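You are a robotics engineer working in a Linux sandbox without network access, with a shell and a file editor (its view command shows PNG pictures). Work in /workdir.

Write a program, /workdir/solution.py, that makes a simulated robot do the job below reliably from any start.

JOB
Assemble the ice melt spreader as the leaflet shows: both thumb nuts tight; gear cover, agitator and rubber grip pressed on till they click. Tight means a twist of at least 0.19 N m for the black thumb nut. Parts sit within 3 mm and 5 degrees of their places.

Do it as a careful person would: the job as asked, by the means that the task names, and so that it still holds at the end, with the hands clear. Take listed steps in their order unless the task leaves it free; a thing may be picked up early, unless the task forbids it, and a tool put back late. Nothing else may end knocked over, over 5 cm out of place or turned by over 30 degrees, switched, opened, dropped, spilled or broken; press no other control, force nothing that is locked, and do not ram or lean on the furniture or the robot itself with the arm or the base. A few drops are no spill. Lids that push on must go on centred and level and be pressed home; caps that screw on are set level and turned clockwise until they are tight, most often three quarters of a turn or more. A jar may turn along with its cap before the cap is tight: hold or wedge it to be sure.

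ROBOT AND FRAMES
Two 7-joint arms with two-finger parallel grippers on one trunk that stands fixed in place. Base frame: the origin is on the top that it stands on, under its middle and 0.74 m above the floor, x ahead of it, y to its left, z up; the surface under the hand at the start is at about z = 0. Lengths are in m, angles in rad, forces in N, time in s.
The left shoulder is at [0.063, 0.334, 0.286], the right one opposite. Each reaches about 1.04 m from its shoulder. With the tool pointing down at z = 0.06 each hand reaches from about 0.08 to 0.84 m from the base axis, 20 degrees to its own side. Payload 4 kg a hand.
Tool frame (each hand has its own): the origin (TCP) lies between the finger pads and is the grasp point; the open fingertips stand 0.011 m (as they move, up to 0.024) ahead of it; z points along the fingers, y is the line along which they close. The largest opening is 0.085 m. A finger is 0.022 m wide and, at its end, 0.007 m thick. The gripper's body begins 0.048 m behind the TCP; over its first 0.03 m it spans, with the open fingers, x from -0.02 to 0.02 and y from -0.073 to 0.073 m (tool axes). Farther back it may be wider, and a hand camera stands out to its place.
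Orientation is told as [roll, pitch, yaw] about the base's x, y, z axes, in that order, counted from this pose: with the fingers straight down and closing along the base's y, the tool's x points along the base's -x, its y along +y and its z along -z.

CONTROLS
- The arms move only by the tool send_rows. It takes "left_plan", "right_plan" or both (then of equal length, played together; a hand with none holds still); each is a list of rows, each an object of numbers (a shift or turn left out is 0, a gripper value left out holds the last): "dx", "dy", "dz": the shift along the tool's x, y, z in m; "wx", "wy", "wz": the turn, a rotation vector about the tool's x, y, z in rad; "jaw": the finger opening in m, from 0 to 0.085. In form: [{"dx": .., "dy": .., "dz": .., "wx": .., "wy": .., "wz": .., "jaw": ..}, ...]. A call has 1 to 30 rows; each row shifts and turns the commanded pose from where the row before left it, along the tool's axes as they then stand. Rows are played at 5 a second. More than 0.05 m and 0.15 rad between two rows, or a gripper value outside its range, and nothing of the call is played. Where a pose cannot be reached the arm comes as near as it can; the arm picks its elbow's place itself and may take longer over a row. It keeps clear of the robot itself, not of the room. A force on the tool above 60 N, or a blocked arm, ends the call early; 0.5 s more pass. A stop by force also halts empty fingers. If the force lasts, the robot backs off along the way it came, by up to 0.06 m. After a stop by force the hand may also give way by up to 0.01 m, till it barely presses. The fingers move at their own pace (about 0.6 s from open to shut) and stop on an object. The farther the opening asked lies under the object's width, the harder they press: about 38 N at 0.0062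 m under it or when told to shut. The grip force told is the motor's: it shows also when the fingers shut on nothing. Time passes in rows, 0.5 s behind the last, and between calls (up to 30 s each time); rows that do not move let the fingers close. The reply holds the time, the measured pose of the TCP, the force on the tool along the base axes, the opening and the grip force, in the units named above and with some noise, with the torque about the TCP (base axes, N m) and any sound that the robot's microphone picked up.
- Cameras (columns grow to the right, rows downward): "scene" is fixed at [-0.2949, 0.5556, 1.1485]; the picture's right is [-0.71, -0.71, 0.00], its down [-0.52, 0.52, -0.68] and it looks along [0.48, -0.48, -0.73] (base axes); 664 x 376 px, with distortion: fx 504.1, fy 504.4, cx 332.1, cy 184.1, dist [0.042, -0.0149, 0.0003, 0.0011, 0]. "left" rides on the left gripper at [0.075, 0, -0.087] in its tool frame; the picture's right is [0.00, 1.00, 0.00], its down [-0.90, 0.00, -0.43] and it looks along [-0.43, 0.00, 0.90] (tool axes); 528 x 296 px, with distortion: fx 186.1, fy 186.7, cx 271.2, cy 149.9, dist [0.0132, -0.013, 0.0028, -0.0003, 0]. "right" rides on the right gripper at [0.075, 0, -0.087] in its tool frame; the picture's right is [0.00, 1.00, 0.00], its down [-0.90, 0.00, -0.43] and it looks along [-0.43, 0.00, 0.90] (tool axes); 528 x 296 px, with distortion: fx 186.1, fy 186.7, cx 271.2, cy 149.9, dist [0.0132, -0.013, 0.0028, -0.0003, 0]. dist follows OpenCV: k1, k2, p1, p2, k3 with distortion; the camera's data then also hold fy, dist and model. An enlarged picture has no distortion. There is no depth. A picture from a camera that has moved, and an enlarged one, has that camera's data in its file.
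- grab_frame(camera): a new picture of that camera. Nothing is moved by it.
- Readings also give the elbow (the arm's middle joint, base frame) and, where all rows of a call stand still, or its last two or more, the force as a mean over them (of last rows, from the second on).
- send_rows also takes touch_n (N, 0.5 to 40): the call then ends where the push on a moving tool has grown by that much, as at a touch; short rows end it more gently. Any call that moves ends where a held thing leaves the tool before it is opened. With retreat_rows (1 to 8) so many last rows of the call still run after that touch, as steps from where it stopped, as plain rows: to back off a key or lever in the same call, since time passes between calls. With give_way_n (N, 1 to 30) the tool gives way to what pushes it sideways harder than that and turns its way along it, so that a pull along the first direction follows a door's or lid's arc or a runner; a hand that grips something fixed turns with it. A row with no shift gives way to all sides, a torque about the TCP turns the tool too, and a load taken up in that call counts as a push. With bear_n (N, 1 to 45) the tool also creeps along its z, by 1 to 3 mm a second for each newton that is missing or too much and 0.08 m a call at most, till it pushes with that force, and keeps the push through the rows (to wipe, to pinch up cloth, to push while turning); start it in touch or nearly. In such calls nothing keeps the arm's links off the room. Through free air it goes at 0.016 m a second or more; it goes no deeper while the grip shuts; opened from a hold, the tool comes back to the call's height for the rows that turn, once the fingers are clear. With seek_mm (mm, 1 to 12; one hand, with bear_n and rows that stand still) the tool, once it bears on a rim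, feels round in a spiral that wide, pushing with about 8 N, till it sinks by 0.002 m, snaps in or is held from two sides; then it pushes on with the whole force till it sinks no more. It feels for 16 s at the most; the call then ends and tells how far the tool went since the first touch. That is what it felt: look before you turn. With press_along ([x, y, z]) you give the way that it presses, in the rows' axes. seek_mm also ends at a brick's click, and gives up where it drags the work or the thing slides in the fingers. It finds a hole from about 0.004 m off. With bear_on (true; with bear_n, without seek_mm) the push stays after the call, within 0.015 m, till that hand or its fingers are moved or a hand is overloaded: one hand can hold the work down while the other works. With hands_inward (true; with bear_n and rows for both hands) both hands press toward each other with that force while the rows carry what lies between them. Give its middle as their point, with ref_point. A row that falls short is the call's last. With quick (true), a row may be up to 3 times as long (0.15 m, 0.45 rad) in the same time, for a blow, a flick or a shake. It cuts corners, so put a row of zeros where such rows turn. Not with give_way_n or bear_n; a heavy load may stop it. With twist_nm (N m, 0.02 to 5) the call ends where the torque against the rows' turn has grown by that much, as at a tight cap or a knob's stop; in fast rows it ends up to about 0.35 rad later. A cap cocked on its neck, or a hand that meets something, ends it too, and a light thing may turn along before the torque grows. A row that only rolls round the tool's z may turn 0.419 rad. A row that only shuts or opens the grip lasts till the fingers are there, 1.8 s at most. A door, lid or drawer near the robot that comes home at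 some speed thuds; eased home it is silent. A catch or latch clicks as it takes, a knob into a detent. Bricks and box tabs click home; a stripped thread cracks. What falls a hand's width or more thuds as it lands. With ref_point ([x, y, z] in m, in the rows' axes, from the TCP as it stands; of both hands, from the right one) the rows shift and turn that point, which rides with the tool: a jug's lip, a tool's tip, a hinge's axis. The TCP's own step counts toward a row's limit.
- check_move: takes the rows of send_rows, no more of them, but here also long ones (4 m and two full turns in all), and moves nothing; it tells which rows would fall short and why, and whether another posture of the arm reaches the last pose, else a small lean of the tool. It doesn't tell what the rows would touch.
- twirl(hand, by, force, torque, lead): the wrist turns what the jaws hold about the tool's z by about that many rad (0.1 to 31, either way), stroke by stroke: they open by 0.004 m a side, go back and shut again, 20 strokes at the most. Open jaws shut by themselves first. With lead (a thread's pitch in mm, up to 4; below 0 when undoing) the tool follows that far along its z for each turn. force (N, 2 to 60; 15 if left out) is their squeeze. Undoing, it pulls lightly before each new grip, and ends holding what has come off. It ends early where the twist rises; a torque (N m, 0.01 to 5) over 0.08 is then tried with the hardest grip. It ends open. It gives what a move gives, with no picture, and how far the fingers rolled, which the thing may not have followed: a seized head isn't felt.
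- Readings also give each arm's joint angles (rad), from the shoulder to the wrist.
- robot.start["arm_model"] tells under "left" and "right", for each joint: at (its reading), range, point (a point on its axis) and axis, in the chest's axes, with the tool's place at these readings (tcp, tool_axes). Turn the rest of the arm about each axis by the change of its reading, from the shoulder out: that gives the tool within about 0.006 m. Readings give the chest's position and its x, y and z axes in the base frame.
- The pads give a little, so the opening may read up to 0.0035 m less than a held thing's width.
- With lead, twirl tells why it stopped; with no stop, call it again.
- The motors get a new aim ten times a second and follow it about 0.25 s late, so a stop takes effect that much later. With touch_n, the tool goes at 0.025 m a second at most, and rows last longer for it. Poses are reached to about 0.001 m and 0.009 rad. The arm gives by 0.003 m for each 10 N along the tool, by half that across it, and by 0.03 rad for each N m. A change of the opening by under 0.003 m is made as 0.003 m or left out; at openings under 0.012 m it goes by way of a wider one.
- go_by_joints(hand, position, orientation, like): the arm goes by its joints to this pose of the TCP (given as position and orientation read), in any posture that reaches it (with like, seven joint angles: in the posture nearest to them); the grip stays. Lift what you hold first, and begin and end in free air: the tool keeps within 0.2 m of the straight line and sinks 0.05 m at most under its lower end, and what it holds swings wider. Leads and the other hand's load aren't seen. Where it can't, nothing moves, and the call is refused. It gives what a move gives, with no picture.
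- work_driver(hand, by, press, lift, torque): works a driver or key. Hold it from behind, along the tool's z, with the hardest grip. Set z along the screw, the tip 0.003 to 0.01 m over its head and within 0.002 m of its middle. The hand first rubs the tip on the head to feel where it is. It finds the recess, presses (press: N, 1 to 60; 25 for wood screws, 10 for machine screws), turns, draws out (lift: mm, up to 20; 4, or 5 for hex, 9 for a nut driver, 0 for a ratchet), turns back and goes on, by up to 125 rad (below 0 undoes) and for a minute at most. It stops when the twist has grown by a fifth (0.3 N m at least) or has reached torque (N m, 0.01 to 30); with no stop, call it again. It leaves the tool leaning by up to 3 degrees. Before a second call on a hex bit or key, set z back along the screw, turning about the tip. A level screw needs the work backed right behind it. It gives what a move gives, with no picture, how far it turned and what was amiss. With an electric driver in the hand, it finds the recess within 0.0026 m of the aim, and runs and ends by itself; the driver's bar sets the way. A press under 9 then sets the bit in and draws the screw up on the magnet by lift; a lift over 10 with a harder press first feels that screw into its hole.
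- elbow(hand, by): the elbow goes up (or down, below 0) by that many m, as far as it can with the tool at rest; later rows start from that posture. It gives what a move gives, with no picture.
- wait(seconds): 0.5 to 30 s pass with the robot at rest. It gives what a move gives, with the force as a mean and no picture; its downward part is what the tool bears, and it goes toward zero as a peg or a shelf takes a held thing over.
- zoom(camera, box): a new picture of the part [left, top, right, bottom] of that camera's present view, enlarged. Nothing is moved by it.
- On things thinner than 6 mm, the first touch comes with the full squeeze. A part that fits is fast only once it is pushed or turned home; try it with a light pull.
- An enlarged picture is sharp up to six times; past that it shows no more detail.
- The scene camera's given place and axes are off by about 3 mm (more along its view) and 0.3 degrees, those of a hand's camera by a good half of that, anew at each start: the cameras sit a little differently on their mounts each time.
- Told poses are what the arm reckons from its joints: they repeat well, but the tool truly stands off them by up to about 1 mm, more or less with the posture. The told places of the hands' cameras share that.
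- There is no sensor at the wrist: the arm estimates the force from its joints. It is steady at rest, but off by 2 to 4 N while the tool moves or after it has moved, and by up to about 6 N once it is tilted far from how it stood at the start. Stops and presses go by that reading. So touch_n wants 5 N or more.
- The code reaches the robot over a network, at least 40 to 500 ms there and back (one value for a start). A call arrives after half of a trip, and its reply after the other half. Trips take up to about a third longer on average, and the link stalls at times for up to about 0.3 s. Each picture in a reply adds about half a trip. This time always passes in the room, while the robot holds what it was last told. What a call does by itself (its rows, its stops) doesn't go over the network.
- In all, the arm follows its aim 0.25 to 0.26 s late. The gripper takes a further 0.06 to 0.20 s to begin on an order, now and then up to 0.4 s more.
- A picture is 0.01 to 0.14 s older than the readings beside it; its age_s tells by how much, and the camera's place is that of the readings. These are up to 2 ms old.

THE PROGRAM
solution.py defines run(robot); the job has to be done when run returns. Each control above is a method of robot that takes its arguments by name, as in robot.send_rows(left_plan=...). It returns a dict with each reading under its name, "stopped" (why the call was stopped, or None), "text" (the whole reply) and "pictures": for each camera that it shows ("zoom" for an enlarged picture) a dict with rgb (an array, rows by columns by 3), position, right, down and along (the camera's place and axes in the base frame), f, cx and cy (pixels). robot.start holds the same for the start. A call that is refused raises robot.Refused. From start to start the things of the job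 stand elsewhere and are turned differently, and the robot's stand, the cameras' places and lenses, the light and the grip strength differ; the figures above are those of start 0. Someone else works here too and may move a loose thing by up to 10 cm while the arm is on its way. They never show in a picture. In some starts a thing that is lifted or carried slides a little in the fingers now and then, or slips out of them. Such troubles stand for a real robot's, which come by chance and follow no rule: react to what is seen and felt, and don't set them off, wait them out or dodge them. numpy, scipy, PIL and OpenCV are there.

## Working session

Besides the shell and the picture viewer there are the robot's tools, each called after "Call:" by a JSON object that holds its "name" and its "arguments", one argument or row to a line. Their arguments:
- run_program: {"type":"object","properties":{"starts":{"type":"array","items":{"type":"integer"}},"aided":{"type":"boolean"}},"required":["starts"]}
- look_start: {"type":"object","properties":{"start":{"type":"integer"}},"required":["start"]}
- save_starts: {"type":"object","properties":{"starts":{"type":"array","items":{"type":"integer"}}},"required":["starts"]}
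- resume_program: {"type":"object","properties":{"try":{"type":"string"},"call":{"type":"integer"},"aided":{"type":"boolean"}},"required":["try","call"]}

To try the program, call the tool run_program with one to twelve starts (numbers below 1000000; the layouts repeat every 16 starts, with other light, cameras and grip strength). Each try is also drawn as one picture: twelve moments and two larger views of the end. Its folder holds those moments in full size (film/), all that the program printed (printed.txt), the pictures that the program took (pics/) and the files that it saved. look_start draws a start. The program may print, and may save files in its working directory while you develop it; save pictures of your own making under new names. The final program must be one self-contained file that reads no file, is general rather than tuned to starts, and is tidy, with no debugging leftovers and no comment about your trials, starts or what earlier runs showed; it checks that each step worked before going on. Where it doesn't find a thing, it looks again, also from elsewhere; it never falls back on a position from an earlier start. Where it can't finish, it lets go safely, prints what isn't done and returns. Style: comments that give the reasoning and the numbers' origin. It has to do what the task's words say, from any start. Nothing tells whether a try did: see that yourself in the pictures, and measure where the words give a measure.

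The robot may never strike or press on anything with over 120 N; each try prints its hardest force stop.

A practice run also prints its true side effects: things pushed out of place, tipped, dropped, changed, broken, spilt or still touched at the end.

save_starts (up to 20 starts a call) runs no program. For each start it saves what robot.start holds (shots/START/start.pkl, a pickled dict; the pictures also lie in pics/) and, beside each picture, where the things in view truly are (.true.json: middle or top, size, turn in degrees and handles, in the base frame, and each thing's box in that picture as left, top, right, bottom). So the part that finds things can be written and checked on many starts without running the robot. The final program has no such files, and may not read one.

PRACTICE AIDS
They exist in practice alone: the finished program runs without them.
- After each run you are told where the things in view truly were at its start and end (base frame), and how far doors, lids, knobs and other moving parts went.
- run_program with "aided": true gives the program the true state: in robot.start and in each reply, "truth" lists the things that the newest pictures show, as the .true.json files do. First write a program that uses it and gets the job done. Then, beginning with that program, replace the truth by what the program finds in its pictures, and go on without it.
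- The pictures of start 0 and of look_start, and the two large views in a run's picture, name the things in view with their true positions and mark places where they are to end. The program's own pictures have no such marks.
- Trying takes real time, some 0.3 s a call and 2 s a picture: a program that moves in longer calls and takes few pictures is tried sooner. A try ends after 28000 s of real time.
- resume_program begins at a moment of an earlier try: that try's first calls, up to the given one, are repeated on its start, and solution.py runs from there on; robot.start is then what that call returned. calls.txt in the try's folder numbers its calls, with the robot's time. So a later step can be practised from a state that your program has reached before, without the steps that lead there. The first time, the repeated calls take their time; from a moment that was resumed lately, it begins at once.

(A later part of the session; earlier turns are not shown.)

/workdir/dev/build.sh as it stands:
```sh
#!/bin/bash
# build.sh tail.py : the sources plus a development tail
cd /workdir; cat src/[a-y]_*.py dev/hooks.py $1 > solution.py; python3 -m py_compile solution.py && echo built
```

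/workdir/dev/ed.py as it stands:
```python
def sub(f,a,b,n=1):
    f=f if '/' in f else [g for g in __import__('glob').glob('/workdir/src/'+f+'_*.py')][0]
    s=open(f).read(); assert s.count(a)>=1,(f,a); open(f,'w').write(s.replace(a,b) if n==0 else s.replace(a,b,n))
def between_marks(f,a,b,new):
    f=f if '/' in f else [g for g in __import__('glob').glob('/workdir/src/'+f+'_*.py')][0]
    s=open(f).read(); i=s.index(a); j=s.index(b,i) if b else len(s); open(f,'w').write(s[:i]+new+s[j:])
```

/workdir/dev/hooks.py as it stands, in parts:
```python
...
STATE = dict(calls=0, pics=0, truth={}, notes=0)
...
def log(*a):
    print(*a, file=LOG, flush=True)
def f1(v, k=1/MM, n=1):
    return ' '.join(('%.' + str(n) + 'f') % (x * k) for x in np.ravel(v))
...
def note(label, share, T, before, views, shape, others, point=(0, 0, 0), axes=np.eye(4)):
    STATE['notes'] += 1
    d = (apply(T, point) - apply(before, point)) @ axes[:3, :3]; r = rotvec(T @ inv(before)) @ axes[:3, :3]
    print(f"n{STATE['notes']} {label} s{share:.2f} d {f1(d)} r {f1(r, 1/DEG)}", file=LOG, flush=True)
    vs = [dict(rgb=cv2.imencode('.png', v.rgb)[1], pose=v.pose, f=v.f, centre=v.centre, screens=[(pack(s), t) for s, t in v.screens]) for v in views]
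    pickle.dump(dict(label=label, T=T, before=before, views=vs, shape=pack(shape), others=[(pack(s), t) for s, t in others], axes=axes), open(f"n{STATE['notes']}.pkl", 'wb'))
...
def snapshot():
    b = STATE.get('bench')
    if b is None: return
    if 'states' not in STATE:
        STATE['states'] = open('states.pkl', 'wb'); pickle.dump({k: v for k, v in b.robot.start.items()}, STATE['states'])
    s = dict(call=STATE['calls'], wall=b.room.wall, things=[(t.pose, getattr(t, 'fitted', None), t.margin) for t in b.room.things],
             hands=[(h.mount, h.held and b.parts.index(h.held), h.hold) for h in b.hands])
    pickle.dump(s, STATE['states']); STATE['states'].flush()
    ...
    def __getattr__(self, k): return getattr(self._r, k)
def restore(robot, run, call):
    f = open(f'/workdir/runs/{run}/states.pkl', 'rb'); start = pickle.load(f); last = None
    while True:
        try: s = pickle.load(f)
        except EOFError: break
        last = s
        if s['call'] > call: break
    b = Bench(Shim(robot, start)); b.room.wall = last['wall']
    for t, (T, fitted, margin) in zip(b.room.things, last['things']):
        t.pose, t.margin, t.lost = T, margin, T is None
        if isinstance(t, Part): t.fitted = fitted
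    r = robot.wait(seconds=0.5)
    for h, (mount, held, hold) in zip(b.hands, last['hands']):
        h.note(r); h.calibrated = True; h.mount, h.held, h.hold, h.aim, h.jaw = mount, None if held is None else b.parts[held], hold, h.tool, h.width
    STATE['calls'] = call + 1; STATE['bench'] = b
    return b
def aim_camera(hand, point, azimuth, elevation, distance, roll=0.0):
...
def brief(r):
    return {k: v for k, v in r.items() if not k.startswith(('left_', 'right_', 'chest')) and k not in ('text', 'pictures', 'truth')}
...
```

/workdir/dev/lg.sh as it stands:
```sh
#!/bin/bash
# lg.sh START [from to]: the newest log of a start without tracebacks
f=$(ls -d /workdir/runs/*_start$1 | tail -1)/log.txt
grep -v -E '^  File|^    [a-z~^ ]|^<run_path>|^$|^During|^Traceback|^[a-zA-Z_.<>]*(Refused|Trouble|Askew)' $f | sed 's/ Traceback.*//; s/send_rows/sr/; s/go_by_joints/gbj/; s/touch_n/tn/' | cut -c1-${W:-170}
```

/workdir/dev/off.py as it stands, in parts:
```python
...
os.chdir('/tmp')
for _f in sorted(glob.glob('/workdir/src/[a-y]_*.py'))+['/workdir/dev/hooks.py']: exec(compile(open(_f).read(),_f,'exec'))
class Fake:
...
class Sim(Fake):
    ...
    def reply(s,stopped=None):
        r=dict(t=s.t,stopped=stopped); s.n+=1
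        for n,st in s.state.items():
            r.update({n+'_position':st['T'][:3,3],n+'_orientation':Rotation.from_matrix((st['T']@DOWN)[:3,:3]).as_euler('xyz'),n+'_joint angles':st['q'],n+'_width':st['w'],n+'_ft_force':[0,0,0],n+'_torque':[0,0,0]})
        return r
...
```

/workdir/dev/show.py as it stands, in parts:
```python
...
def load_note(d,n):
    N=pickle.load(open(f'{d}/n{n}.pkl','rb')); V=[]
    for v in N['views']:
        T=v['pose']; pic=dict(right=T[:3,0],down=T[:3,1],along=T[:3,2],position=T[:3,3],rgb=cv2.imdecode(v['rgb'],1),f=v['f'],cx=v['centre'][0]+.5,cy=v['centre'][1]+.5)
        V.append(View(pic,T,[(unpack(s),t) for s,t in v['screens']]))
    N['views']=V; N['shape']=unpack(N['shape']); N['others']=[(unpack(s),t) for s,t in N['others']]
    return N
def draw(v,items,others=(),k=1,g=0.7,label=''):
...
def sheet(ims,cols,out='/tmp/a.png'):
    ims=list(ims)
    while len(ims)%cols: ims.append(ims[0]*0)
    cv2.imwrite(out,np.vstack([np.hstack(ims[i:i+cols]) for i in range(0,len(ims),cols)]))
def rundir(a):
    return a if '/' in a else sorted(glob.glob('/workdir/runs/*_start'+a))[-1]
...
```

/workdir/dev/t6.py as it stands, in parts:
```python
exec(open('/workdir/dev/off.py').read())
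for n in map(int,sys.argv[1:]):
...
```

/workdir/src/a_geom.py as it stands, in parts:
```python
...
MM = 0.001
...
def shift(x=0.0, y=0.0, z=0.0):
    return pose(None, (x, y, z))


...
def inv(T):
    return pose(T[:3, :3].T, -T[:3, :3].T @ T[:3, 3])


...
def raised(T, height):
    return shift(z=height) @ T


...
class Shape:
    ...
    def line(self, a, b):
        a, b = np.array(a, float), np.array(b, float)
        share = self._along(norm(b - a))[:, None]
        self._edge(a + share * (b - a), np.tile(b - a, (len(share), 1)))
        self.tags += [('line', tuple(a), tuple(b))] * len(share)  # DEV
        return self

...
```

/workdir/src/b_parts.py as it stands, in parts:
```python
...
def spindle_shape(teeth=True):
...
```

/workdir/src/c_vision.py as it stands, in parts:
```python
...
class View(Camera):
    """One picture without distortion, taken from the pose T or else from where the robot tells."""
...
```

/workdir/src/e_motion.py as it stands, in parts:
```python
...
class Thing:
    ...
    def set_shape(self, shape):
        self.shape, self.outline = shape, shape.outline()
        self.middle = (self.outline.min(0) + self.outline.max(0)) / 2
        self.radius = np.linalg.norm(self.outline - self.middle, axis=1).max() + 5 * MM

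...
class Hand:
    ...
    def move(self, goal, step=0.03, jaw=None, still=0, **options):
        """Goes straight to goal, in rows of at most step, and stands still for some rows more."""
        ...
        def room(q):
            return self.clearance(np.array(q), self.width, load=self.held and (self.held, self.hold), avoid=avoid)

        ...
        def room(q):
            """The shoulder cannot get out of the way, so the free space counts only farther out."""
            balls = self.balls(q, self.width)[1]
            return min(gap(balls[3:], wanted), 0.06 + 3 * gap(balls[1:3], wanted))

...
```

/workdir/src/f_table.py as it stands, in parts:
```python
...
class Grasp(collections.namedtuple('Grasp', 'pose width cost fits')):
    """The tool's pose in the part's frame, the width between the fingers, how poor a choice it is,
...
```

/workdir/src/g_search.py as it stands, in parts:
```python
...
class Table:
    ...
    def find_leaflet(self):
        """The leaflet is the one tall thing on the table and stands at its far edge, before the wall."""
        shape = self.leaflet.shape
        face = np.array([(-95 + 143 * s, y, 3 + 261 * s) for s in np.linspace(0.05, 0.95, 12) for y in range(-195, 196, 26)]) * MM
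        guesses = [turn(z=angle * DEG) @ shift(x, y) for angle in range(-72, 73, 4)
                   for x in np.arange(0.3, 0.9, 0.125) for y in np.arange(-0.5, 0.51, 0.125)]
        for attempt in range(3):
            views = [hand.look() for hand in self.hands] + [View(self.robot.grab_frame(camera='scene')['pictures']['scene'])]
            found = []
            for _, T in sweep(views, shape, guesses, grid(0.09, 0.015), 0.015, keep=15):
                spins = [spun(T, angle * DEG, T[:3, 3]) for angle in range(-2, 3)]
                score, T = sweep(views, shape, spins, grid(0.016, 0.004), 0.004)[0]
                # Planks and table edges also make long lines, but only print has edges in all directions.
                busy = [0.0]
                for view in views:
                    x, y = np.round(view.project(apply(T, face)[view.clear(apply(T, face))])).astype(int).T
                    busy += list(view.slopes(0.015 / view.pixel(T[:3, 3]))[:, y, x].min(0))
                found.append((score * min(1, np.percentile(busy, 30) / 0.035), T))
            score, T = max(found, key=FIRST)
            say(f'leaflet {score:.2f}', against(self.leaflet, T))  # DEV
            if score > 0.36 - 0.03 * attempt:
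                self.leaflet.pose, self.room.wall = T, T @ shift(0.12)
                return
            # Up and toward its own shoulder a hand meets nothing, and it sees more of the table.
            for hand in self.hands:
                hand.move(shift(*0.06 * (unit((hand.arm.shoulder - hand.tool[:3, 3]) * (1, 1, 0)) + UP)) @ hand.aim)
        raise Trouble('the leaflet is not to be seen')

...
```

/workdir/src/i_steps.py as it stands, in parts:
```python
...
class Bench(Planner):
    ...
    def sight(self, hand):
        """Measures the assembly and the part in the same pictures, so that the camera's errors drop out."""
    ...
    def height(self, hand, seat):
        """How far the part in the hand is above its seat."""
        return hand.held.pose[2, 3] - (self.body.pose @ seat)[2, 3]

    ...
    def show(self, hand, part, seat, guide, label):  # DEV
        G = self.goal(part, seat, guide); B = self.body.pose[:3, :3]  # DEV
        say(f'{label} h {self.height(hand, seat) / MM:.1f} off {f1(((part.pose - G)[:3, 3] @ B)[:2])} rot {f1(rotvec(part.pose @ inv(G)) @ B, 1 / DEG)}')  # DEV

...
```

```bash
cd /workdir && for s in 300 306 307; do echo "--- $s"; dev/lg.sh $s | grep -v '^  \[' | grep -B3 -A12 -m1 -E '^MISHAP the black thumb nut is not where' | grep -E 'nut' | cut -c1-80; done; echo '--- 310'; dev/lg.sh 310 | grep -E 'STUCK|^== flow'; echo '--- 308';  dev/lg.sh 308 | grep -E '^  crank|^lookout|^MISHAP|^== gear' | head -50 | paste - - - | cut -c1-200
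```

```text
--- 300
== black thumb nut: left, tilt 0 cost 1.0
n94 black thumb nut s0.90 d 0.0 0.4 -0.3 r 0.0 0.0 0.0
n95 black thumb nut s0.46 d -0.1 0.2 -0.0 r -0.0 0.0 0.0
MISHAP the black thumb nut is not where it was
n97 find black thumb nut s0.88 d 0.0 0.0 0.0 r 0.0 0.0 0.0
  nut 0.88 err 34 -40 0 yaw 0
== black thumb nut: left, tilt 0 cost 1.4
n98 black thumb nut s0.89 d 0.2 -0.1 -0.0 r 0.0 0.0 -0.0
n99 black thumb nut s0.84 d -0.1 0.1 0.0 r 0.1 -0.0 -0.1
n100 black thumb nut s0.81 d -0.1 0.1 -0.0 r 0.1 -0.1 -0.2
--- 306
== black thumb nut: left, tilt 0 cost 1.0
n137 black thumb nut s0.90 d -0.3 0.0 -0.0 r 0.0 -0.0 -0.0
n138 black thumb nut s0.45 d -0.0 -0.0 -0.0 r 0.0 -0.0 -0.0
MISHAP the black thumb nut is not where it was
n140 find black thumb nut s0.84 d 0.0 0.0 0.0 r 0.0 0.0 0.0
  nut 0.84 err 23 53 0 yaw 0
== black thumb nut: left, tilt 0 cost 1.4
n141 black thumb nut s0.80 d 0.8 0.7 -0.2 r 0.0 -0.0 -0.0
n142 black thumb nut s0.81 d 0.1 0.2 -0.7 r 0.0 -0.1 -0.0
n143 black thumb nut s0.82 d 0.2 0.0 -0.4 r 0.0 -0.0 -0.0
--- 307
== black thumb nut: left, tilt 0 cost 1.1
n104 black thumb nut s0.48 d 2.3 4.9 -0.1 r 0.0 0.0 0.0
n105 black thumb nut s0.49 d 0.0 -0.1 -0.2 r -0.0 0.0 0.1
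MISHAP the black thumb nut is not where it was
n109 find black thumb nut s0.51 d 0.0 0.0 0.0 r 0.0 0.0 0.0
  nut 0.51 err 82 -296 -0 yaw 0
n111 find black thumb nut s0.71 d 0.0 0.0 0.0 r 0.0 0.0 0.0
  nut 0.71 err -0 1 0 yaw 0
== black thumb nut: right, tilt 0 cost 1.4
n112 black thumb nut s0.81 d -1.3 -1.0 0.0 r -0.0 0.1 -0.1
--- 310
== flow disc: right, tilt 15 cost 2.1
STUCK start 50.0 goal 3.5 spots 8 0.00 -0.85 0.00 1.70 -0.00 1.85 0.00 | 1.34 1.01 0.00 0.83 -0.16 1.08 0.64 | 1.56 -0.55 0.01 0.59 -0.04 0.41 0.03
== flow disc: right, tilt 15 cost 2.5
STUCK start 50.0 goal 3.5 spots 8 0.00 -0.85 0.00 1.70 -0.00 1.85 0.00 | 1.34 1.01 0.00 0.83 -0.16 1.08 0.64 | 1.56 -0.55 0.01 0.59 -0.04 0.41 0.03
== flow disc: right, tilt 15 cost 2.9
STUCK start 50.0 goal 3.5 spots 8 0.00 -0.85 0.00 1.70 -0.00 1.85 0.00 | 1.34 1.01 0.00 0.83 -0.16 1.08 0.64 | 1.56 -0.55 0.01 0.59 -0.04 0.41 0.03
== flow disc: left, tilt 30 cost 3.2
--- 308
  crank 0.47 err 3 -7 12 yaw -2	lookout left 30 -120 300 0	  crank 0.42 err -267 321 -2 yaw 20
lookout left 390 240 300 90	lookout right 150 -480 300 0	  crank 0.69 err 0 1 -1 yaw 6
lookout left 30 120 300 0	lookout right 270 -480 300 90	  crank 0.55 err 1 -9 11 yaw 3
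lookout left 270 0 300 0	lookout right 390 -600 300 90	  crank 0.71 err -1 1 -2 yaw 5
lookout left 390 360 300 90	lookout right 150 -480 300 180	  crank 0.52 err 2 1 2 yaw 3
lookout left 390 120 300 0	== gear spindle: left, tilt 0 cost 0.1	  crank 0.63 err 2 -7 16 yaw 4
lookout left 270 -120 300 180	  crank 0.60 err -0 -1 -1 yaw 5	lookout left 390 -120 300 180
  crank 0.60 err 1 -2 -1 yaw 2	lookout left 150 0 300 180	lookout right 390 -480 300 -90
  crank 0.66 err 2 -0 1 yaw 1	lookout left 390 240 300 -90	lookout right 270 -240 300 -90
lookout right 30 120 300 0	lookout left 390 360 300 -90	lookout right 390 -600 300 -90
lookout left 390 0 300 180	lookout left 270 -120 300 180	  crank 0.53 err -227 296 15 yaw -75
  crank 0.64 err -1 -0 0 yaw 5	lookout left 150 -120 300 180	  crank 0.27 err -225 272 -1 yaw -119
lookout right 270 -360 300 -90	  crank 0.66 err 2 0 1 yaw 3	lookout left 150 120 300 180
  crank 0.52 err -240 320 16 yaw -26	lookout left 390 120 300 180	lookout right 270 -480 300 -90
  crank 0.66 err 3 -2 -2 yaw 1	lookout left 510 120 300 180	lookout right 30 120 300 0
lookout right 510 -240 300 -90	lookout right 150 -480 300 180	  crank 0.60 err 2 -7 16 yaw 4
MISHAP the gear crank is not to be found	  crank 0.61 err 0 -9 15 yaw 7	
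```

```bash
cd /workdir && dev/lg.sh 308 | grep -E -B1 '^  crank 0.(6|7)' | grep '^n' | cut -d' ' -f1,5 | tr '\n' ' '; python3 - <<'EOF'
import sys,re; sys.argv=['x']
exec(open('dev/show.py').read())
ims=[]
L=open(rundir('308')+'/log.txt').read()
ns=re.findall(r'n(\d+) find gear crank s0\.(?:6|7)',L)
for n in ns[:6]:
    N=load_note(rundir('308'),n); ims.append(draw(N['views'][0],[(N['shape'],N['T'])],N['others'],1,label=f'n{n}'))
sheet(ims,3)
EOF
```

```text
n30 s0.69 n39 s0.71 n54 s0.63 n56 s0.60 n59 s0.60 n63 s0.66 n87 s0.64 n95 s0.66 n103 s0.66 n109 s0.60 n113 s0.61 n115 s0.61 n117 s0.62 
```

View /tmp/a.png

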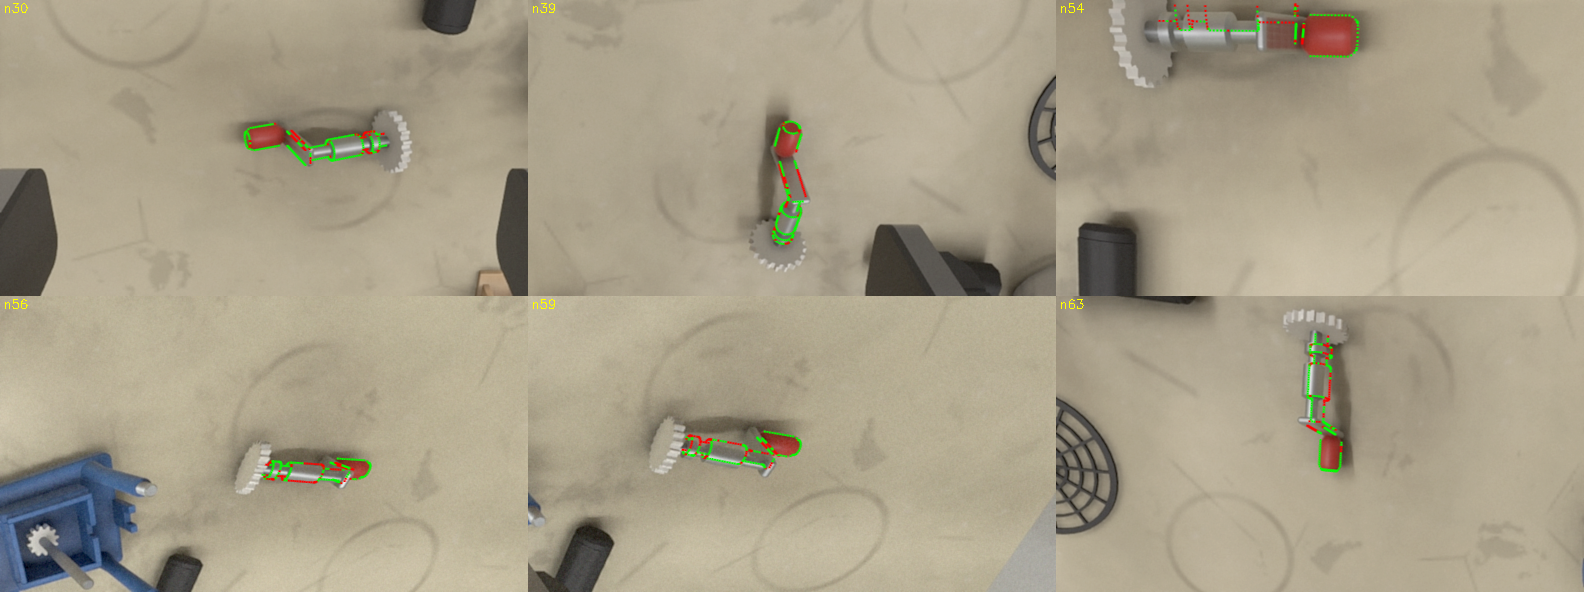

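```bash
cd /workdir && python3 - <<'EOF'
import glob,re,numpy as np,cv2
im=np.full((420,1000,3),255,np.uint8)
for d in sorted(glob.glob('runs/03[1-7]_start*')):
    try: L=open(d+'/log.txt').read().split('\n')
    except: continue
    rows=[]; seats=[]
    for l in L:
        if l.startswith('== '): cur=l
        m=re.match(r'  6 (touch|free) h (\S+) off (\S+) (\S+) rot (\S+) (\S+) (\S+)',l)
        if m: rows.append((m[1][0],)+tuple(map(float,m.groups()[1:]))); who=cur
    if not rows: continue
    print(d[5:],who[14:32],len(rows)-1,'first',rows[0][1:4],'last',rows[-1][2:4],rows[-1][6])
    for r in rows:
        for k,(a,b) in enumerate(((r[2],r[3]),(r[6]*2,r[3]))):
            cv2.circle(im,(int(250+500*k+a*90),int(210-b*90)),5 if r[0]=='f' else 3,(0,160,0) if r[0]=='f' else (0,0,255),-1)
for k in (0,1):
    cv2.line(im,(250+500*k,0),(250+500*k,420),(0,0,0)); cv2.circle(im,(250+500*k,210),90,(200,200,200))
cv2.line(im,(0,210),(1000,210),(0,0,0)); cv2.imwrite('/tmp/a.png',im)
EOF
dev/lg.sh 307 | awk '/^n60 hold/{p=1} p' | head -24 | grep '^  \[' | cut -c1-120
```

```text
034_start207  right, tilt 20 co 0 first (1.8, -0.0, -0.4) last (-0.0, -0.4) -0.3
034_start208  right, tilt 20 co 6 first (6.3, -0.2, -0.6) last (-0.8, -0.1) -0.0
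034_start211  right, tilt 28 co 2 first (7.9, 0.2, -0.4) last (-0.1, 0.2) 0.1
037_start300  left, tilt 20 cos 1 first (6.8, -0.5, -0.5) last (-0.5, -0.4) 0.3
037_start301  right, tilt 20 co 7 first (5.4, -0.1, -0.5) last (-0.1, -0.4) -0.0
037_start302  left, tilt 12 cos 3 first (6.3, 0.7, -0.3) last (0.1, 0.3) 0.1
037_start305  left, tilt 20 cos 0 first (1.4, 0.2, 0.0) last (0.2, 0.0) 0.0
037_start306  right, tilt 28 co 10 first (8.2, -0.4, 0.2) last (-1.2, 0.5) -0.0
037_start307  right, tilt 28 co 15 first (6.4, 0.2, -0.3) last (-0.1, -0.5) 0.0
037_start308  left, tilt 12 cos 1 first (5.4, 0.1, 0.0) last (0.1, -0.3) -0.1
037_start309  left, tilt 28 cos 4 first (6.0, 0.4, 0.3) last (-0.4, -1.0) 0.1
037_start310  left, tilt 20 cos 16 first (5.8, 0.6, -0.6) last (0.1, 0.1) -0.3
037_start311  left, tilt 28 cos 1 first (7.4, -0.4, -0.2) last (-0.6, -0.4) -0.3
  [157] t253 r sr {'tn': 8} p 378.4 255.5 86.0 F 0 -2 0 Tz 0.00 w 68.3  
  [158] t255 r sr {'tn': 6} p 378.8 255.8 84.9 F 1 -3 1 Tz 0.00 w 68.3 stopped in row 6 (right hand): TOUCH 
  [163] t259 r sr {'tn': 8} p 378.8 255.6 87.1 F -0 -2 0 Tz -0.06 w 68.3  
  [164] t262 r sr {'tn': 6} p 378.2 255.2 85.1 F 0 -2 -1 Tz 0.00 w 68.3 stopped in row 9 (right hand): TOUCH 
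  [165] t263 r sr {'tn': 8} p 379.0 255.9 87.7 F 1 -2 1 Tz 0.04 w 68.3  
  [166] t265 r sr {'tn': 8} p 378.3 255.2 86.5 F 0 -1 0 Tz 0.04 w 68.3  
  [167] t266 r sr {'tn': 8} p 378.6 255.6 86.9 F 0 -1 0 Tz -0.02 w 68.3  
  [168] t268 r sr {'tn': 6} p 378.9 255.9 85.7 F 1 -0 1 Tz 0.09 w 68.3 stopped in row 8 (right hand): TOUCH 
  [169] t270 r sr {'tn': 8} p 378.9 256.2 86.7 F 2 -1 1 Tz 0.13 w 68.3  
  [170] t272 r sr {'tn': 6} p 379.6 256.5 86.0 F -1 -1 2 Tz -0.09 w 68.3 stopped in row 6 (right hand): TOUCH 
  [175] t276 r sr {'tn': 8} p 377.6 255.7 87.1 F 1 -1 0 Tz 0.01 w 68.3  
  [176] t277 r sr {'tn': 8} p 378.3 255.0 86.9 F 1 -0 0 Tz 0.06 w 68.3  
```

View /tmp/a.png

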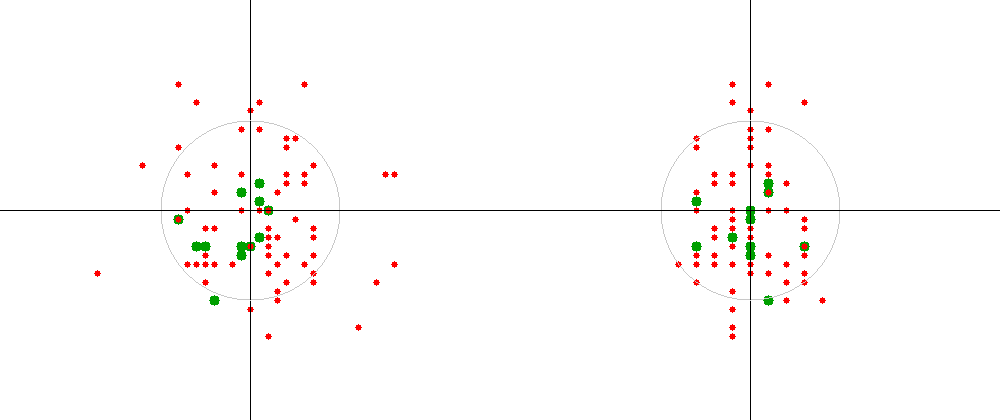

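```bash
cd /workdir && sed -n 156,162p runs/037_start307/calls.txt | cut -c1-120; dev/lg.sh 310 | grep -B2 -m1 "^  6 touch" | cut -c1-120; dev/lg.sh 306 | grep -B2 -m1 "^  6 touch"| cut -c1-120;  dev/lg.sh 305 | grep -B2 -m1 "^  68 touch"| cut -c1-120; dev/lg.sh 301 | grep -B2 -m1 "^  6 touch"| cut -c1-120
python3 - <<'EOF'
import sys; sys.path.insert(0,'/workdir/dev')
from ed import *
H='/workdir/dev/hooks.py'
sub(H,"""hands=[(h.mount, h.held and b.parts.index(h.held), h.hold) for h in b.hands])""","""hands=[(h.mount, h.held and b.parts.index(h.held), h.hold) for h in b.hands],
             more=dict(busy=b.hands.index(b.busy), pushed=b.body.pushed, lost=[getattr(t, 'lost', None) for t in b.room.things], clicked=[p.clicked for p in b.parts],
                       hands=[(h.first_hold, h.grasp and tuple(h.grasp), h.jaw) for h in b.hands]))""")
sub(H,"""    STATE['calls'] = call + 1; STATE['bench'] = b
""","""        if h.held: h.first_hold, h.grasp, h.jaw, b.busy = hold, Grasp(inv(hold), h.held.width, 0, True), max(h.width - 0.009, 0), h; h.note(r)
    m = last.get('more')
    if m:
        b.busy, b.body.pushed = b.hands[m['busy']], m['pushed']
        for t, lost in zip(b.room.things, m['lost']): t.lost = lost
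        for p, c in zip(b.parts, m['clicked']): p.clicked = c
        for h, (fh, g, jaw) in zip(b.hands, m['hands']): h.first_hold, h.grasp, h.jaw = fh, g and Grasp(*g), jaw
    else:
        for p in b.parts: p.clicked = p.clicks and p.fitted is not None
    if b.parts[1].fitted is not None: b.parts[0].set_shape(spindle_shape(teeth=False))
    STATE['calls'] = call + 1; STATE['bench'] = b
""")
sub(H,"""def restore(robot, run, call):
    f = open""","""def restore(robot, run, call=None):
    if call is None:    # the last call that had ended by now
        import re
        call = max(int(m[1]) for m in re.finditer(r'\\[(\\d+)\\] t(\\d+) ', open(f'/workdir/runs/{run}/log.txt').read()) if int(m[2]) <= round(robot.start['t']))
    f = open""")
sub('g',"""[View(self.robot.grab_frame(camera='scene')['pictures']['scene'])]""","""[View(self.hands[0].call('grab_frame', camera='scene')['pictures']['scene'])]""")
EOF
cat > dev/tail7.py <<'EOF'

def run(robot):
    t = robot.start['t']
    b = restore(robot, RUN)
    hand = b.busy; part = hand.held; seat = part.seat
    b.show(hand, part, seat, 0, 'before')
    t0 = hand.reply['t']
    r = hand.call('send_rows', **{hand.name + '_plan': [{'dz': 0.0}] * 3}, bear_n=8, seek_mm=3, press_along=(-hand.tool[2, :3]).tolist())
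    print(r['t'] - t0, r['stopped'], brief(r), r['text'][-300:])
    hand.aim = hand.tool
    b.show(hand, part, seat, 0, 'after')
    b.sight(hand)
    b.show(hand, part, seat, 0, 'seen')
    print(open('log.txt').read())
RUN = '037_start307'
EOF
dev/build.sh dev/tail7.py
```

```text
156 250.3 s zoom
157 251.0 s zoom
158 253.0 s send_rows
159 254.9 s send_rows
160 256.0 s wait
161 256.2 s zoom
162 256.5 s zoom
  [206] t338 l sr {'tn': 8} p 378.9 300.5 90.4 F -1 -1 0 Tz -0.03 w 68.4  
  [207] t340 l sr {'tn': 6} p 379.0 299.9 88.0 F -1 -1 1 Tz -0.02 w 68.4 stopped in row 8 (left hand): TOUCH 
  6 touch h 5.8 off 0.6 -0.6 rot 0.1 0.2 -0.2
  [381] t604 r sr {'tn': 8} p 354.0 -158.8 86.5 F -1 -0 3 Tz -0.22 w 68.3  
  [382] t605 r sr {'tn': 6} p 353.9 -159.0 86.5 F -2 -1 4 Tz -0.22 w 68.3 stopped in row 5 (right hand): TOUCH 
  6 touch h 8.2 off -0.4 0.2 rot -0.3 0.2 0.1
  [157] t312 l sr {'tn': 8} p 467.7 -107.4 150.1 F -1 -0 -1 Tz -0.15 w 68.4  
  [158] t315 l sr {'tn': 6} p 467.6 -107.9 148.7 F 0 1 1 Tz -0.07 w 68.4 stopped in row 8 (left hand): TOUCH 
  68 touch h 69.0 off -0.3 -0.5 rot 0.0 0.3 -0.1
  [248] t444 r sr {'tn': 8} p 300.2 -298.3 88.1 F -0 -0 -3 Tz 0.01 w 68.4  
  [249] t446 r sr {'tn': 6} p 299.9 -298.0 84.9 F -3 -2 -2 Tz -0.07 w 68.4 stopped in row 7 (right hand): TOUCH 
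  6 touch h 5.4 off -0.1 -0.5 rot -0.2 -0.1 0.3
built
```

```bash
cd /workdir && python3 - <<'EOF'
s=open('dev/tail7.py').read()
s=s.replace("restore(robot, RUN)","restore(robot, RUN[round(t)])").replace("RUN = '037_start307'","RUN = {255: '037_start307', 340: '037_start310', 605: '037_start306', 315: '037_start305', 446: '037_start301'}")
open('dev/tail7.py','w').write(s)
EOF
dev/build.sh dev/tail7.py; for x in "310 208" "306 383" "305 159" "301 250"; do set -- $x; sed -n $2p runs/037_start$1/calls.txt; done
```

```text
built
208 340.2 s send_rows
383 605.2 s send_rows
159 314.8 s send_rows
250 445.9 s send_rows
```

Call:
{"name": "resume_program", "arguments": {
  "try": "037_start307",
  "call": 159
}}

```text
start 307: the program crashed; ended at 275 s after 5 calls; force stops 0; side effects: spread cover is still touched; picture: runs/038_start307/film.png
truly, at the start (base frame, m): spreader body middle [0.379, 0.228, 0.061], turned 114.0 degrees; gear spindle middle [0.451, 0.389, 0.064], turned -85.0 degrees; gear crank middle [0.385, -0.115, 0.025], turned 107.0 degrees; spinner disc middle [0.228, 0.533, 0.011], turned 73.0 degrees; hopper deck middle [0.403, 0.622, 0.009], turned 61.0 degrees; flow disc middle [0.299, 0.38, 0.01], turned -178.0 degrees; hopper middle [0.623, -0.199, 0.04], turned -109.0 degrees; lump sieve middle [0.221, -0.289, 0.012], turned -26.0 degrees; gear cover middle [0.149, 0.178, 0.018], turned 155.0 degrees; black thumb nut middle [0.152, -0.002, 0.008], turned 133.0 degrees; black thumb nut middle [0.211, 0.319, 0.008], turned 116.0 degrees; agitator middle [0.519, 0.053, 0.009], turned 11.0 degrees; rubber grip middle [0.481, -0.264, 0.015], turned -5.0 degrees; crank rest middle [0.51, -0.047, 0.027], turned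 -90.0 degrees; spindle holder middle [0.451, 0.389, 0.008], turned -85.0 degrees; spreader leaflet middle [0.671, 0.138, 0.133], turned -90.0 degrees
truly, at the end (base frame, m): spreader body middle [0.375, 0.23, 0.061], turned 89.0 degrees; gear spindle middle [0.375, 0.256, 0.084], turned -90.0 degrees; gear crank middle [0.377, 0.316, 0.038], turned 88.0 degrees; spinner disc middle [0.228, 0.533, 0.011], turned 73.0 degrees; hopper deck middle [0.403, 0.622, 0.009], turned 61.0 degrees; flow disc middle [0.299, 0.38, 0.01], turned -178.0 degrees; hopper middle [0.623, -0.199, 0.04], turned -109.0 degrees; lump sieve middle [0.221, -0.289, 0.012], turned -26.0 degrees; gear cover middle [0.375, 0.263, 0.069], turned 88.0 degrees; black thumb nut middle [0.152, -0.002, 0.008], turned 133.0 degrees; black thumb nut middle [0.211, 0.319, 0.008], turned 116.0 degrees; agitator middle [0.519, 0.053, 0.009], turned 11.0 degrees; rubber grip middle [0.481, -0.264, 0.015], turned -5.0 degrees; spindle holder middle [0.451, 0.389, 0.008], turned -85.0 degrees; spreader leaflet middle [0.671, 0.138, 0.133], turned -90.0 degrees; crank rest middle [0.51, -0.047, 0.027], turned -90.0 degrees
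17.399999999999977 None {'stopped': None, 't': 273.5, "right joints allow a turn about the tool's z of": [4.538, -3.316], 'the right tool went since the first touch': [-0.0053, 0.0011, -0.0006]} 4, 1.035]
right_elbow: [0.262, -0.092, 0.569]
right joints allow a turn about the tool's z of: [4.538, -3.316]
the right tool went since the first touch: [-0.0053, 0.0011, -0.0006]
chest position: [-0.0002, 0.0001, 0.2858]
chest axes: [[1.0, 0.0, 0.0001], [0.0, 1.0, 0.0001], [-0.0001, -0.0001, 1.0]]
Traceback (most recent call last):
  File "solution.py", line 2283, in run
    b.sight(hand)
    ~~~~~~~^^^^^^
  File "solution.py", line 1849, in sight
    self.fit_body(views, 2 * MM)
    ~~~~~~~~~~~~~^^^^^^^^^^^^^^^
  File "solution.py", line 1698, in fit_body
    raise Trouble('the spreader body is not where it was')
<run_path>.Trouble: the spreader body is not where it was
```

Call:
{"name": "resume_program", "arguments": {
  "try": "037_start310",
  "call": 208
}}

```text
start 310: the program ran to its end; ended at 354 s after 6 calls; force stops 0; side effects: spread cover is still touched; picture: runs/039_start310/film.png
truly, at the start (base frame, m): spreader body middle [0.341, 0.303, 0.061], turned -4.0 degrees; gear spindle middle [0.477, 0.43, 0.064], turned -100.0 degrees; gear crank middle [0.593, -0.037, 0.025], turned 82.0 degrees; spinner disc middle [0.301, 0.458, 0.011], turned 40.0 degrees; hopper deck middle [0.479, 0.574, 0.009], turned -114.0 degrees; flow disc middle [0.178, 0.39, 0.01], turned -130.0 degrees; hopper middle [0.559, -0.173, 0.04], turned -86.0 degrees; lump sieve middle [0.145, 0.028, 0.012], turned 26.0 degrees; gear cover middle [0.131, 0.547, 0.018], turned -100.0 degrees; black thumb nut middle [0.354, 0.102, 0.008], turned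 -63.0 degrees; black thumb nut middle [0.439, 0.16, 0.008], turned -57.0 degrees; agitator middle [0.283, 0.164, 0.009], turned 55.0 degrees; rubber grip middle [0.41, -0.008, 0.015], turned 111.0 degrees; crank rest middle [0.51, 0.053, 0.027], turned -90.0 degrees; spindle holder middle [0.477, 0.43, 0.008], turned -100.0 degrees; spreader leaflet middle [0.661, 0.266, 0.133], turned -88.0 degrees
truly, at the end (base frame, m): spreader body middle [0.341, 0.304, 0.061], turned -5.0 degrees; gear spindle middle [0.367, 0.302, 0.084], turned -125.0 degrees; gear crank middle [0.426, 0.297, 0.038], turned -5.0 degrees; spinner disc middle [0.301, 0.458, 0.011], turned 40.0 degrees; hopper deck middle [0.479, 0.574, 0.009], turned -114.0 degrees; flow disc middle [0.178, 0.39, 0.01], turned -130.0 degrees; hopper middle [0.559, -0.173, 0.04], turned -86.0 degrees; lump sieve middle [0.145, 0.028, 0.012], turned 26.0 degrees; gear cover middle [0.373, 0.301, 0.069], turned -5.0 degrees; black thumb nut middle [0.354, 0.102, 0.008], turned -63.0 degrees; black thumb nut middle [0.439, 0.16, 0.008], turned -57.0 degrees; agitator middle [0.283, 0.164, 0.009], turned 55.0 degrees; rubber grip middle [0.41, -0.008, 0.015], turned 111.0 degrees; spindle holder middle [0.477, 0.43, 0.008], turned -100.0 degrees; spreader leaflet middle [0.661, 0.266, 0.133], turned -88.0 degrees; crank rest middle [0.51, 0.053, 0.027], turned -90.0 degrees
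10.200000000000045 stopped in row 3 (left hand): it sank and bears again, or is held from two sides; the commanded pose is now the measured one {'stopped': 'stopped in row 3 (left hand): it sank and bears again, or is held from two sides; the commanded pose is now the measured one', 't': 351.6, "left joints allow a turn about the tool's z of": [4.363, -4.363], 'the left tool went since the first touch': [-0.0023, 0.0012, -0.0041], 'stopped in row 3 (left hand)': 'it sank and bears again, or is held from two sides; the commanded pose is now the measured one'} 363]
the left tool went since the first touch: [-0.0023, 0.0012, -0.0041]
chest position: [0.0001, 0.0, 0.2859]
chest axes: [[1.0, 0.0, 0.0], [0.0, 1.0, 0.0], [0.0, 0.0, 1.0]]
stopped in row 3 (left hand): it sank and bears again, or is held from two sides; the commanded pose is now the measured one
before h 5.9 off 0.4 -0.4 rot 0.0 0.2 -0.1
  [209] t352 l send_rows {'bear_n': 8, 'seek_mm': 3, 'press_along': [0.32, 0.0, 0.95]} p 376.7 301.6 83.4 F 2 1 1 Tz -0.07 w 68.4 stopped in row 3 (left hand): it sank and bears again, or is held from two sides {'the left tool went since the first touch': [-0.0023, 0.0012, -0.0041]}
after h 1.1 off -1.4 0.6 rot -0.5 -0.4 -0.1
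n1 body s0.77 d -1.0 1.3 0.2 r -0.0 -0.1 -0.4
n2 hold s0.91 d 0.0 -0.1 0.1 r 0.3 -0.1 0.1
seen h 1.1 off -0.3 -0.5 rot -0.4 -0.4 0.1
```

Call:
{"name": "resume_program", "arguments": {
  "try": "037_start305",
  "call": 159
}}

```text
start 305: the program ran to its end; ended at 338 s after 6 calls; force stops 0; side effects: spread cover is still touched; picture: runs/040_start305/film.png
truly, at the start (base frame, m): spreader body middle [0.43, -0.114, 0.061], turned 8.0 degrees; gear spindle middle [0.377, 0.18, 0.064], turned -91.0 degrees; gear crank middle [0.511, -0.264, 0.038], turned -86.0 degrees; spinner disc middle [0.336, 0.417, 0.011], turned -147.0 degrees; hopper deck middle [0.522, 0.261, 0.009], turned -8.0 degrees; flow disc middle [0.397, 0.038, 0.01], turned -37.0 degrees; hopper middle [0.571, -0.444, 0.04], turned -81.0 degrees; lump sieve middle [0.304, -0.509, 0.012], turned -154.0 degrees; gear cover middle [0.163, -0.013, 0.018], turned -54.0 degrees; black thumb nut middle [0.306, -0.009, 0.008], turned -158.0 degrees; black thumb nut middle [0.142, 0.163, 0.008], turned -104.0 degrees; agitator middle [0.222, -0.186, 0.009], turned 98.0 degrees; rubber grip middle [0.383, -0.334, 0.015], turned 41.0 degrees; crank rest middle [0.51, -0.251, 0.027], turned -86.0 degrees; spindle holder middle [0.377, 0.18, 0.008], turned -91.0 degrees; spreader leaflet middle [0.666, -0.036, 0.133], turned -91.0 degrees
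truly, at the end (base frame, m): spreader body middle [0.43, -0.114, 0.061], turned 8.0 degrees; gear spindle middle [0.455, -0.111, 0.083], turned 68.0 degrees; gear crank middle [0.515, -0.103, 0.038], turned 7.0 degrees; spinner disc middle [0.336, 0.417, 0.011], turned -147.0 degrees; hopper deck middle [0.522, 0.261, 0.009], turned -8.0 degrees; flow disc middle [0.397, 0.038, 0.01], turned -37.0 degrees; hopper middle [0.571, -0.444, 0.04], turned -81.0 degrees; lump sieve middle [0.304, -0.509, 0.012], turned -154.0 degrees; gear cover middle [0.466, -0.11, 0.137], turned 7.0 degrees; black thumb nut middle [0.306, -0.009, 0.008], turned -158.0 degrees; black thumb nut middle [0.142, 0.163, 0.008], turned -104.0 degrees; agitator middle [0.222, -0.186, 0.009], turned 98.0 degrees; rubber grip middle [0.383, -0.334, 0.015], turned 41.0 degrees; crank rest middle [0.51, -0.251, 0.027], turned -86.0 degrees; spreader leaflet middle [0.666, -0.036, 0.133], turned -91.0 degrees; spindle holder middle [0.377, 0.18, 0.008], turned -91.0 degrees
17.600000000000023 None {'stopped': None, 't': 333.8, "left joints allow a turn about the tool's z of": [4.189, -2.443], 'the left tool went since the first touch': [0.0003, -0.0021, 0.0]} .7, -0.002, 1.85, 0.002]
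right_elbow: [-0.2561, -0.3351, 0.5641]
left joints allow a turn about the tool's z of: [4.189, -2.443]
the left tool went since the first touch: [0.0003, -0.0021, 0.0]
chest position: [-0.0, 0.0, 0.2858]
chest axes: [[1.0, 0.0, 0.0001], [0.0, 1.0, 0.0], [-0.0001, 0.0, 1.0]]
before h 69.1 off 3.4 0.5 rot 0.0 0.3 -0.1
  [160] t334 l send_rows {'bear_n': 8, 'seek_mm': 3, 'press_along': [0.34, -0.0, 0.94]} p 467.8 -110.0 148.7 F -2 2 7 Tz -0.15 w 68.4  {'the left tool went since the first touch': [0.0003, -0.0021, 0.0]}
after h 69.0 off 3.1 -1.7 rot -0.5 0.1 -0.8
n1 body s0.88 d -0.2 -0.4 -0.0 r -0.3 -0.1 0.3
n2 hold s0.86 d 0.2 0.4 -0.1 r -1.3 0.1 -0.5
seen h 69.0 off 3.2 -2.0 rot -1.4 -0.1 -0.2
```

```bash
cd /workdir && cat > dev/tail7.py <<'EOF'

def run(robot):
    b = restore(robot, RUN[round(robot.start['t'])])
    hand = b.busy; part = hand.held; seat = part.seat
    def tell(w): print(w, 'h %.1f' % (b.height(hand, seat) / MM), 'F', f1(hand.force, 1, 0), 'stop' if hand.reply['stopped'] else '')
    tell('before')
    base = hand.aim
    for depth in (1.5, 3, 4):
        hand.move(raised(base, -depth * MM), step=0.7 * MM, still=3); tell('pressed %s' % depth)
    if hand.force[2] > 6:
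        for i in range(10):
            hand.move(shift(*0.9 * MM * np.array([np.cos(i), np.sin(i), 0])) @ raised(base, -4 * MM), still=2); tell('wiggle')
RUN = {255: '037_start307', 340: '037_start310', 605: '037_start306', 315: '037_start305', 446: '037_start301'}
EOF
dev/build.sh dev/tail7.py
```

```text
built
```

Call:
{"name": "resume_program", "arguments": {
  "try": "037_start307",
  "call": 159
}}

```text
start 307: the program ran to its end; ended at 262 s after 4 calls; force stops 0; side effects: spread cover is still touched; picture: runs/041_start307/film.png
truly, at the start (base frame, m): spreader body middle [0.379, 0.228, 0.061], turned 114.0 degrees; gear spindle middle [0.451, 0.389, 0.064], turned -85.0 degrees; gear crank middle [0.385, -0.115, 0.025], turned 107.0 degrees; spinner disc middle [0.228, 0.533, 0.011], turned 73.0 degrees; hopper deck middle [0.403, 0.622, 0.009], turned 61.0 degrees; flow disc middle [0.299, 0.38, 0.01], turned -178.0 degrees; hopper middle [0.623, -0.199, 0.04], turned -109.0 degrees; lump sieve middle [0.221, -0.289, 0.012], turned -26.0 degrees; gear cover middle [0.149, 0.178, 0.018], turned 155.0 degrees; black thumb nut middle [0.152, -0.002, 0.008], turned 133.0 degrees; black thumb nut middle [0.211, 0.319, 0.008], turned 116.0 degrees; agitator middle [0.519, 0.053, 0.009], turned 11.0 degrees; rubber grip middle [0.481, -0.264, 0.015], turned -5.0 degrees; crank rest middle [0.51, -0.047, 0.027], turned -90.0 degrees; spindle holder middle [0.451, 0.389, 0.008], turned -85.0 degrees; spreader leaflet middle [0.671, 0.138, 0.133], turned -90.0 degrees
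truly, at the end (base frame, m): spreader body middle [0.38, 0.229, 0.061], turned 89.0 degrees; gear spindle middle [0.38, 0.255, 0.084], turned -90.0 degrees; gear crank middle [0.381, 0.315, 0.038], turned 89.0 degrees; spinner disc middle [0.228, 0.533, 0.011], turned 73.0 degrees; hopper deck middle [0.403, 0.622, 0.009], turned 61.0 degrees; flow disc middle [0.299, 0.38, 0.01], turned -178.0 degrees; hopper middle [0.623, -0.199, 0.04], turned -109.0 degrees; lump sieve middle [0.221, -0.289, 0.012], turned -26.0 degrees; gear cover middle [0.38, 0.262, 0.071], turned 89.0 degrees; black thumb nut middle [0.152, -0.002, 0.008], turned 133.0 degrees; black thumb nut middle [0.211, 0.319, 0.008], turned 116.0 degrees; rubber grip middle [0.481, -0.264, 0.015], turned -5.0 degrees; spindle holder middle [0.451, 0.389, 0.008], turned -85.0 degrees; spreader leaflet middle [0.671, 0.138, 0.133], turned -90.0 degrees; crank rest middle [0.51, -0.047, 0.027], turned -90.0 degrees
before h 6.6 F 1 -3 1 
pressed 1.5 h 5.7 F 1 -2 1 
pressed 3 h 4.7 F 0 -3 1 
pressed 4 h 3.5 F 1 -2 1
```

Call:
{"name": "resume_program", "arguments": {
  "try": "037_start310",
  "call": 208
}}

```text
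start 310: the program ran to its end; ended at 360 s after 14 calls; force stops 0; side effects: spread cover is still touched; picture: runs/042_start310/film.png
truly, at the start (base frame, m): spreader body middle [0.341, 0.303, 0.061], turned -4.0 degrees; gear spindle middle [0.477, 0.43, 0.064], turned -100.0 degrees; gear crank middle [0.593, -0.037, 0.025], turned 82.0 degrees; spinner disc middle [0.301, 0.458, 0.011], turned 40.0 degrees; hopper deck middle [0.479, 0.574, 0.009], turned -114.0 degrees; flow disc middle [0.178, 0.39, 0.01], turned -130.0 degrees; hopper middle [0.559, -0.173, 0.04], turned -86.0 degrees; lump sieve middle [0.145, 0.028, 0.012], turned 26.0 degrees; gear cover middle [0.131, 0.547, 0.018], turned -100.0 degrees; black thumb nut middle [0.354, 0.102, 0.008], turned -63.0 degrees; black thumb nut middle [0.439, 0.16, 0.008], turned -57.0 degrees; agitator middle [0.283, 0.164, 0.009], turned 55.0 degrees; rubber grip middle [0.41, -0.008, 0.015], turned 111.0 degrees; crank rest middle [0.51, 0.053, 0.027], turned -90.0 degrees; spindle holder middle [0.477, 0.43, 0.008], turned -100.0 degrees; spreader leaflet middle [0.661, 0.266, 0.133], turned -88.0 degrees
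truly, at the end (base frame, m): spreader body middle [0.341, 0.303, 0.061], turned -4.0 degrees; gear spindle middle [0.368, 0.301, 0.084], turned -124.0 degrees; gear crank middle [0.428, 0.296, 0.038], turned -4.0 degrees; spinner disc middle [0.301, 0.458, 0.011], turned 40.0 degrees; hopper deck middle [0.479, 0.574, 0.009], turned -114.0 degrees; flow disc middle [0.178, 0.39, 0.01], turned -130.0 degrees; hopper middle [0.559, -0.173, 0.04], turned -86.0 degrees; lump sieve middle [0.145, 0.028, 0.012], turned 26.0 degrees; gear cover middle [0.376, 0.3, 0.073], turned -5.0 degrees; black thumb nut middle [0.354, 0.102, 0.008], turned -63.0 degrees; black thumb nut middle [0.439, 0.16, 0.008], turned -57.0 degrees; agitator middle [0.283, 0.164, 0.009], turned 55.0 degrees; rubber grip middle [0.41, -0.008, 0.015], turned 111.0 degrees; spindle holder middle [0.477, 0.43, 0.008], turned -100.0 degrees; spreader leaflet middle [0.661, 0.266, 0.133], turned -88.0 degrees; crank rest middle [0.51, 0.053, 0.027], turned -90.0 degrees
before h 5.9 F -1 -1 1 
pressed 1.5 h 5.8 F -1 -1 4 
pressed 3 h 5.6 F -2 -0 9 
pressed 4 h 5.1 F -1 -1 11 
wiggle h 5.1 F -1 -1 11 
wiggle h 5.1 F -1 -1 11 
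wiggle h 5.2 F -1 -2 9 
wiggle h 5.1 F 0 -1 11 
wiggle h 5.1 F -0 0 11 
wiggle h 5.1 F -0 0 11 
wiggle h 5.0 F -1 -1 9 
wiggle h 5.0 F -1 -1 9 
wiggle h 5.1 F -1 -2 9 
wiggle h 5.2 F 0 -1 9
```

Call:
{"name": "resume_program", "arguments": {
  "try": "037_start306",
  "call": 383
}}

```text
start 306: the program ran to its end; ended at 625 s after 14 calls; force stops 0; side effects: spread cover is still touched; picture: runs/043_start306/film.png
truly, at the start (base frame, m): spreader body middle [0.373, -0.178, 0.061], turned 136.0 degrees; gear spindle middle [0.338, 0.029, 0.064], turned -47.0 degrees; gear crank middle [0.445, -0.347, 0.025], turned 31.0 degrees; spinner disc middle [0.071, 0.172, 0.011], turned -86.0 degrees; hopper deck middle [0.218, 0.238, 0.009], turned 158.0 degrees; flow disc middle [0.075, -0.097, 0.01], turned -39.0 degrees; hopper middle [0.688, -0.429, 0.04], turned 83.0 degrees; lump sieve middle [0.49, -0.629, 0.012], turned 161.0 degrees; gear cover middle [0.217, -0.021, 0.018], turned 88.0 degrees; black thumb nut middle [0.099, -0.189, 0.008], turned 57.0 degrees; black thumb nut middle [0.142, -0.063, 0.008], turned 25.0 degrees; agitator middle [0.369, -0.409, 0.009], turned -137.0 degrees; rubber grip middle [0.219, -0.361, 0.015], turned 9.0 degrees; spreader leaflet middle [0.526, 0.064, 0.133], turned -47.0 degrees; spindle holder middle [0.338, 0.029, 0.008], turned -47.0 degrees; crank rest middle [0.606, -0.238, 0.027], turned -45.0 degrees
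truly, at the end (base frame, m): spreader body middle [0.373, -0.178, 0.061], turned 136.0 degrees; gear spindle middle [0.355, -0.16, 0.084], turned 136.0 degrees; gear crank middle [0.312, -0.117, 0.038], turned 135.0 degrees; spinner disc middle [0.071, 0.172, 0.011], turned -86.0 degrees; hopper deck middle [0.218, 0.238, 0.009], turned 158.0 degrees; flow disc middle [0.075, -0.097, 0.01], turned -39.0 degrees; hopper middle [0.688, -0.429, 0.04], turned 83.0 degrees; lump sieve middle [0.49, -0.629, 0.012], turned 161.0 degrees; gear cover middle [0.35, -0.154, 0.075], turned 135.0 degrees; black thumb nut middle [0.099, -0.189, 0.008], turned 57.0 degrees; black thumb nut middle [0.142, -0.063, 0.008], turned 25.0 degrees; agitator middle [0.369, -0.409, 0.009], turned -137.0 degrees; rubber grip middle [0.219, -0.361, 0.015], turned 9.0 degrees; spindle holder middle [0.337, 0.029, 0.008], turned -47.0 degrees; spreader leaflet middle [0.526, 0.064, 0.133], turned -47.0 degrees; crank rest middle [0.606, -0.238, 0.027], turned -45.0 degrees
before h 8.2 F -2 -1 4 
pressed 1.5 h 8.1 F -2 -1 6 
pressed 3 h 7.8 F -3 -2 10 
pressed 4 h 7.8 F -3 -2 10 
wiggle h 7.8 F -3 -2 10 
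wiggle h 7.8 F -3 -3 10 
wiggle h 7.9 F -2 -2 10 
wiggle h 7.9 F -2 -2 10 
wiggle h 7.9 F -1 0 9 
wiggle h 8.0 F -2 0 9 
wiggle h 8.0 F -4 -1 12 
wiggle h 8.0 F -4 -1 12 
wiggle h 7.8 F -2 -2 9 
wiggle h 7.8 F -1 -2 9
```

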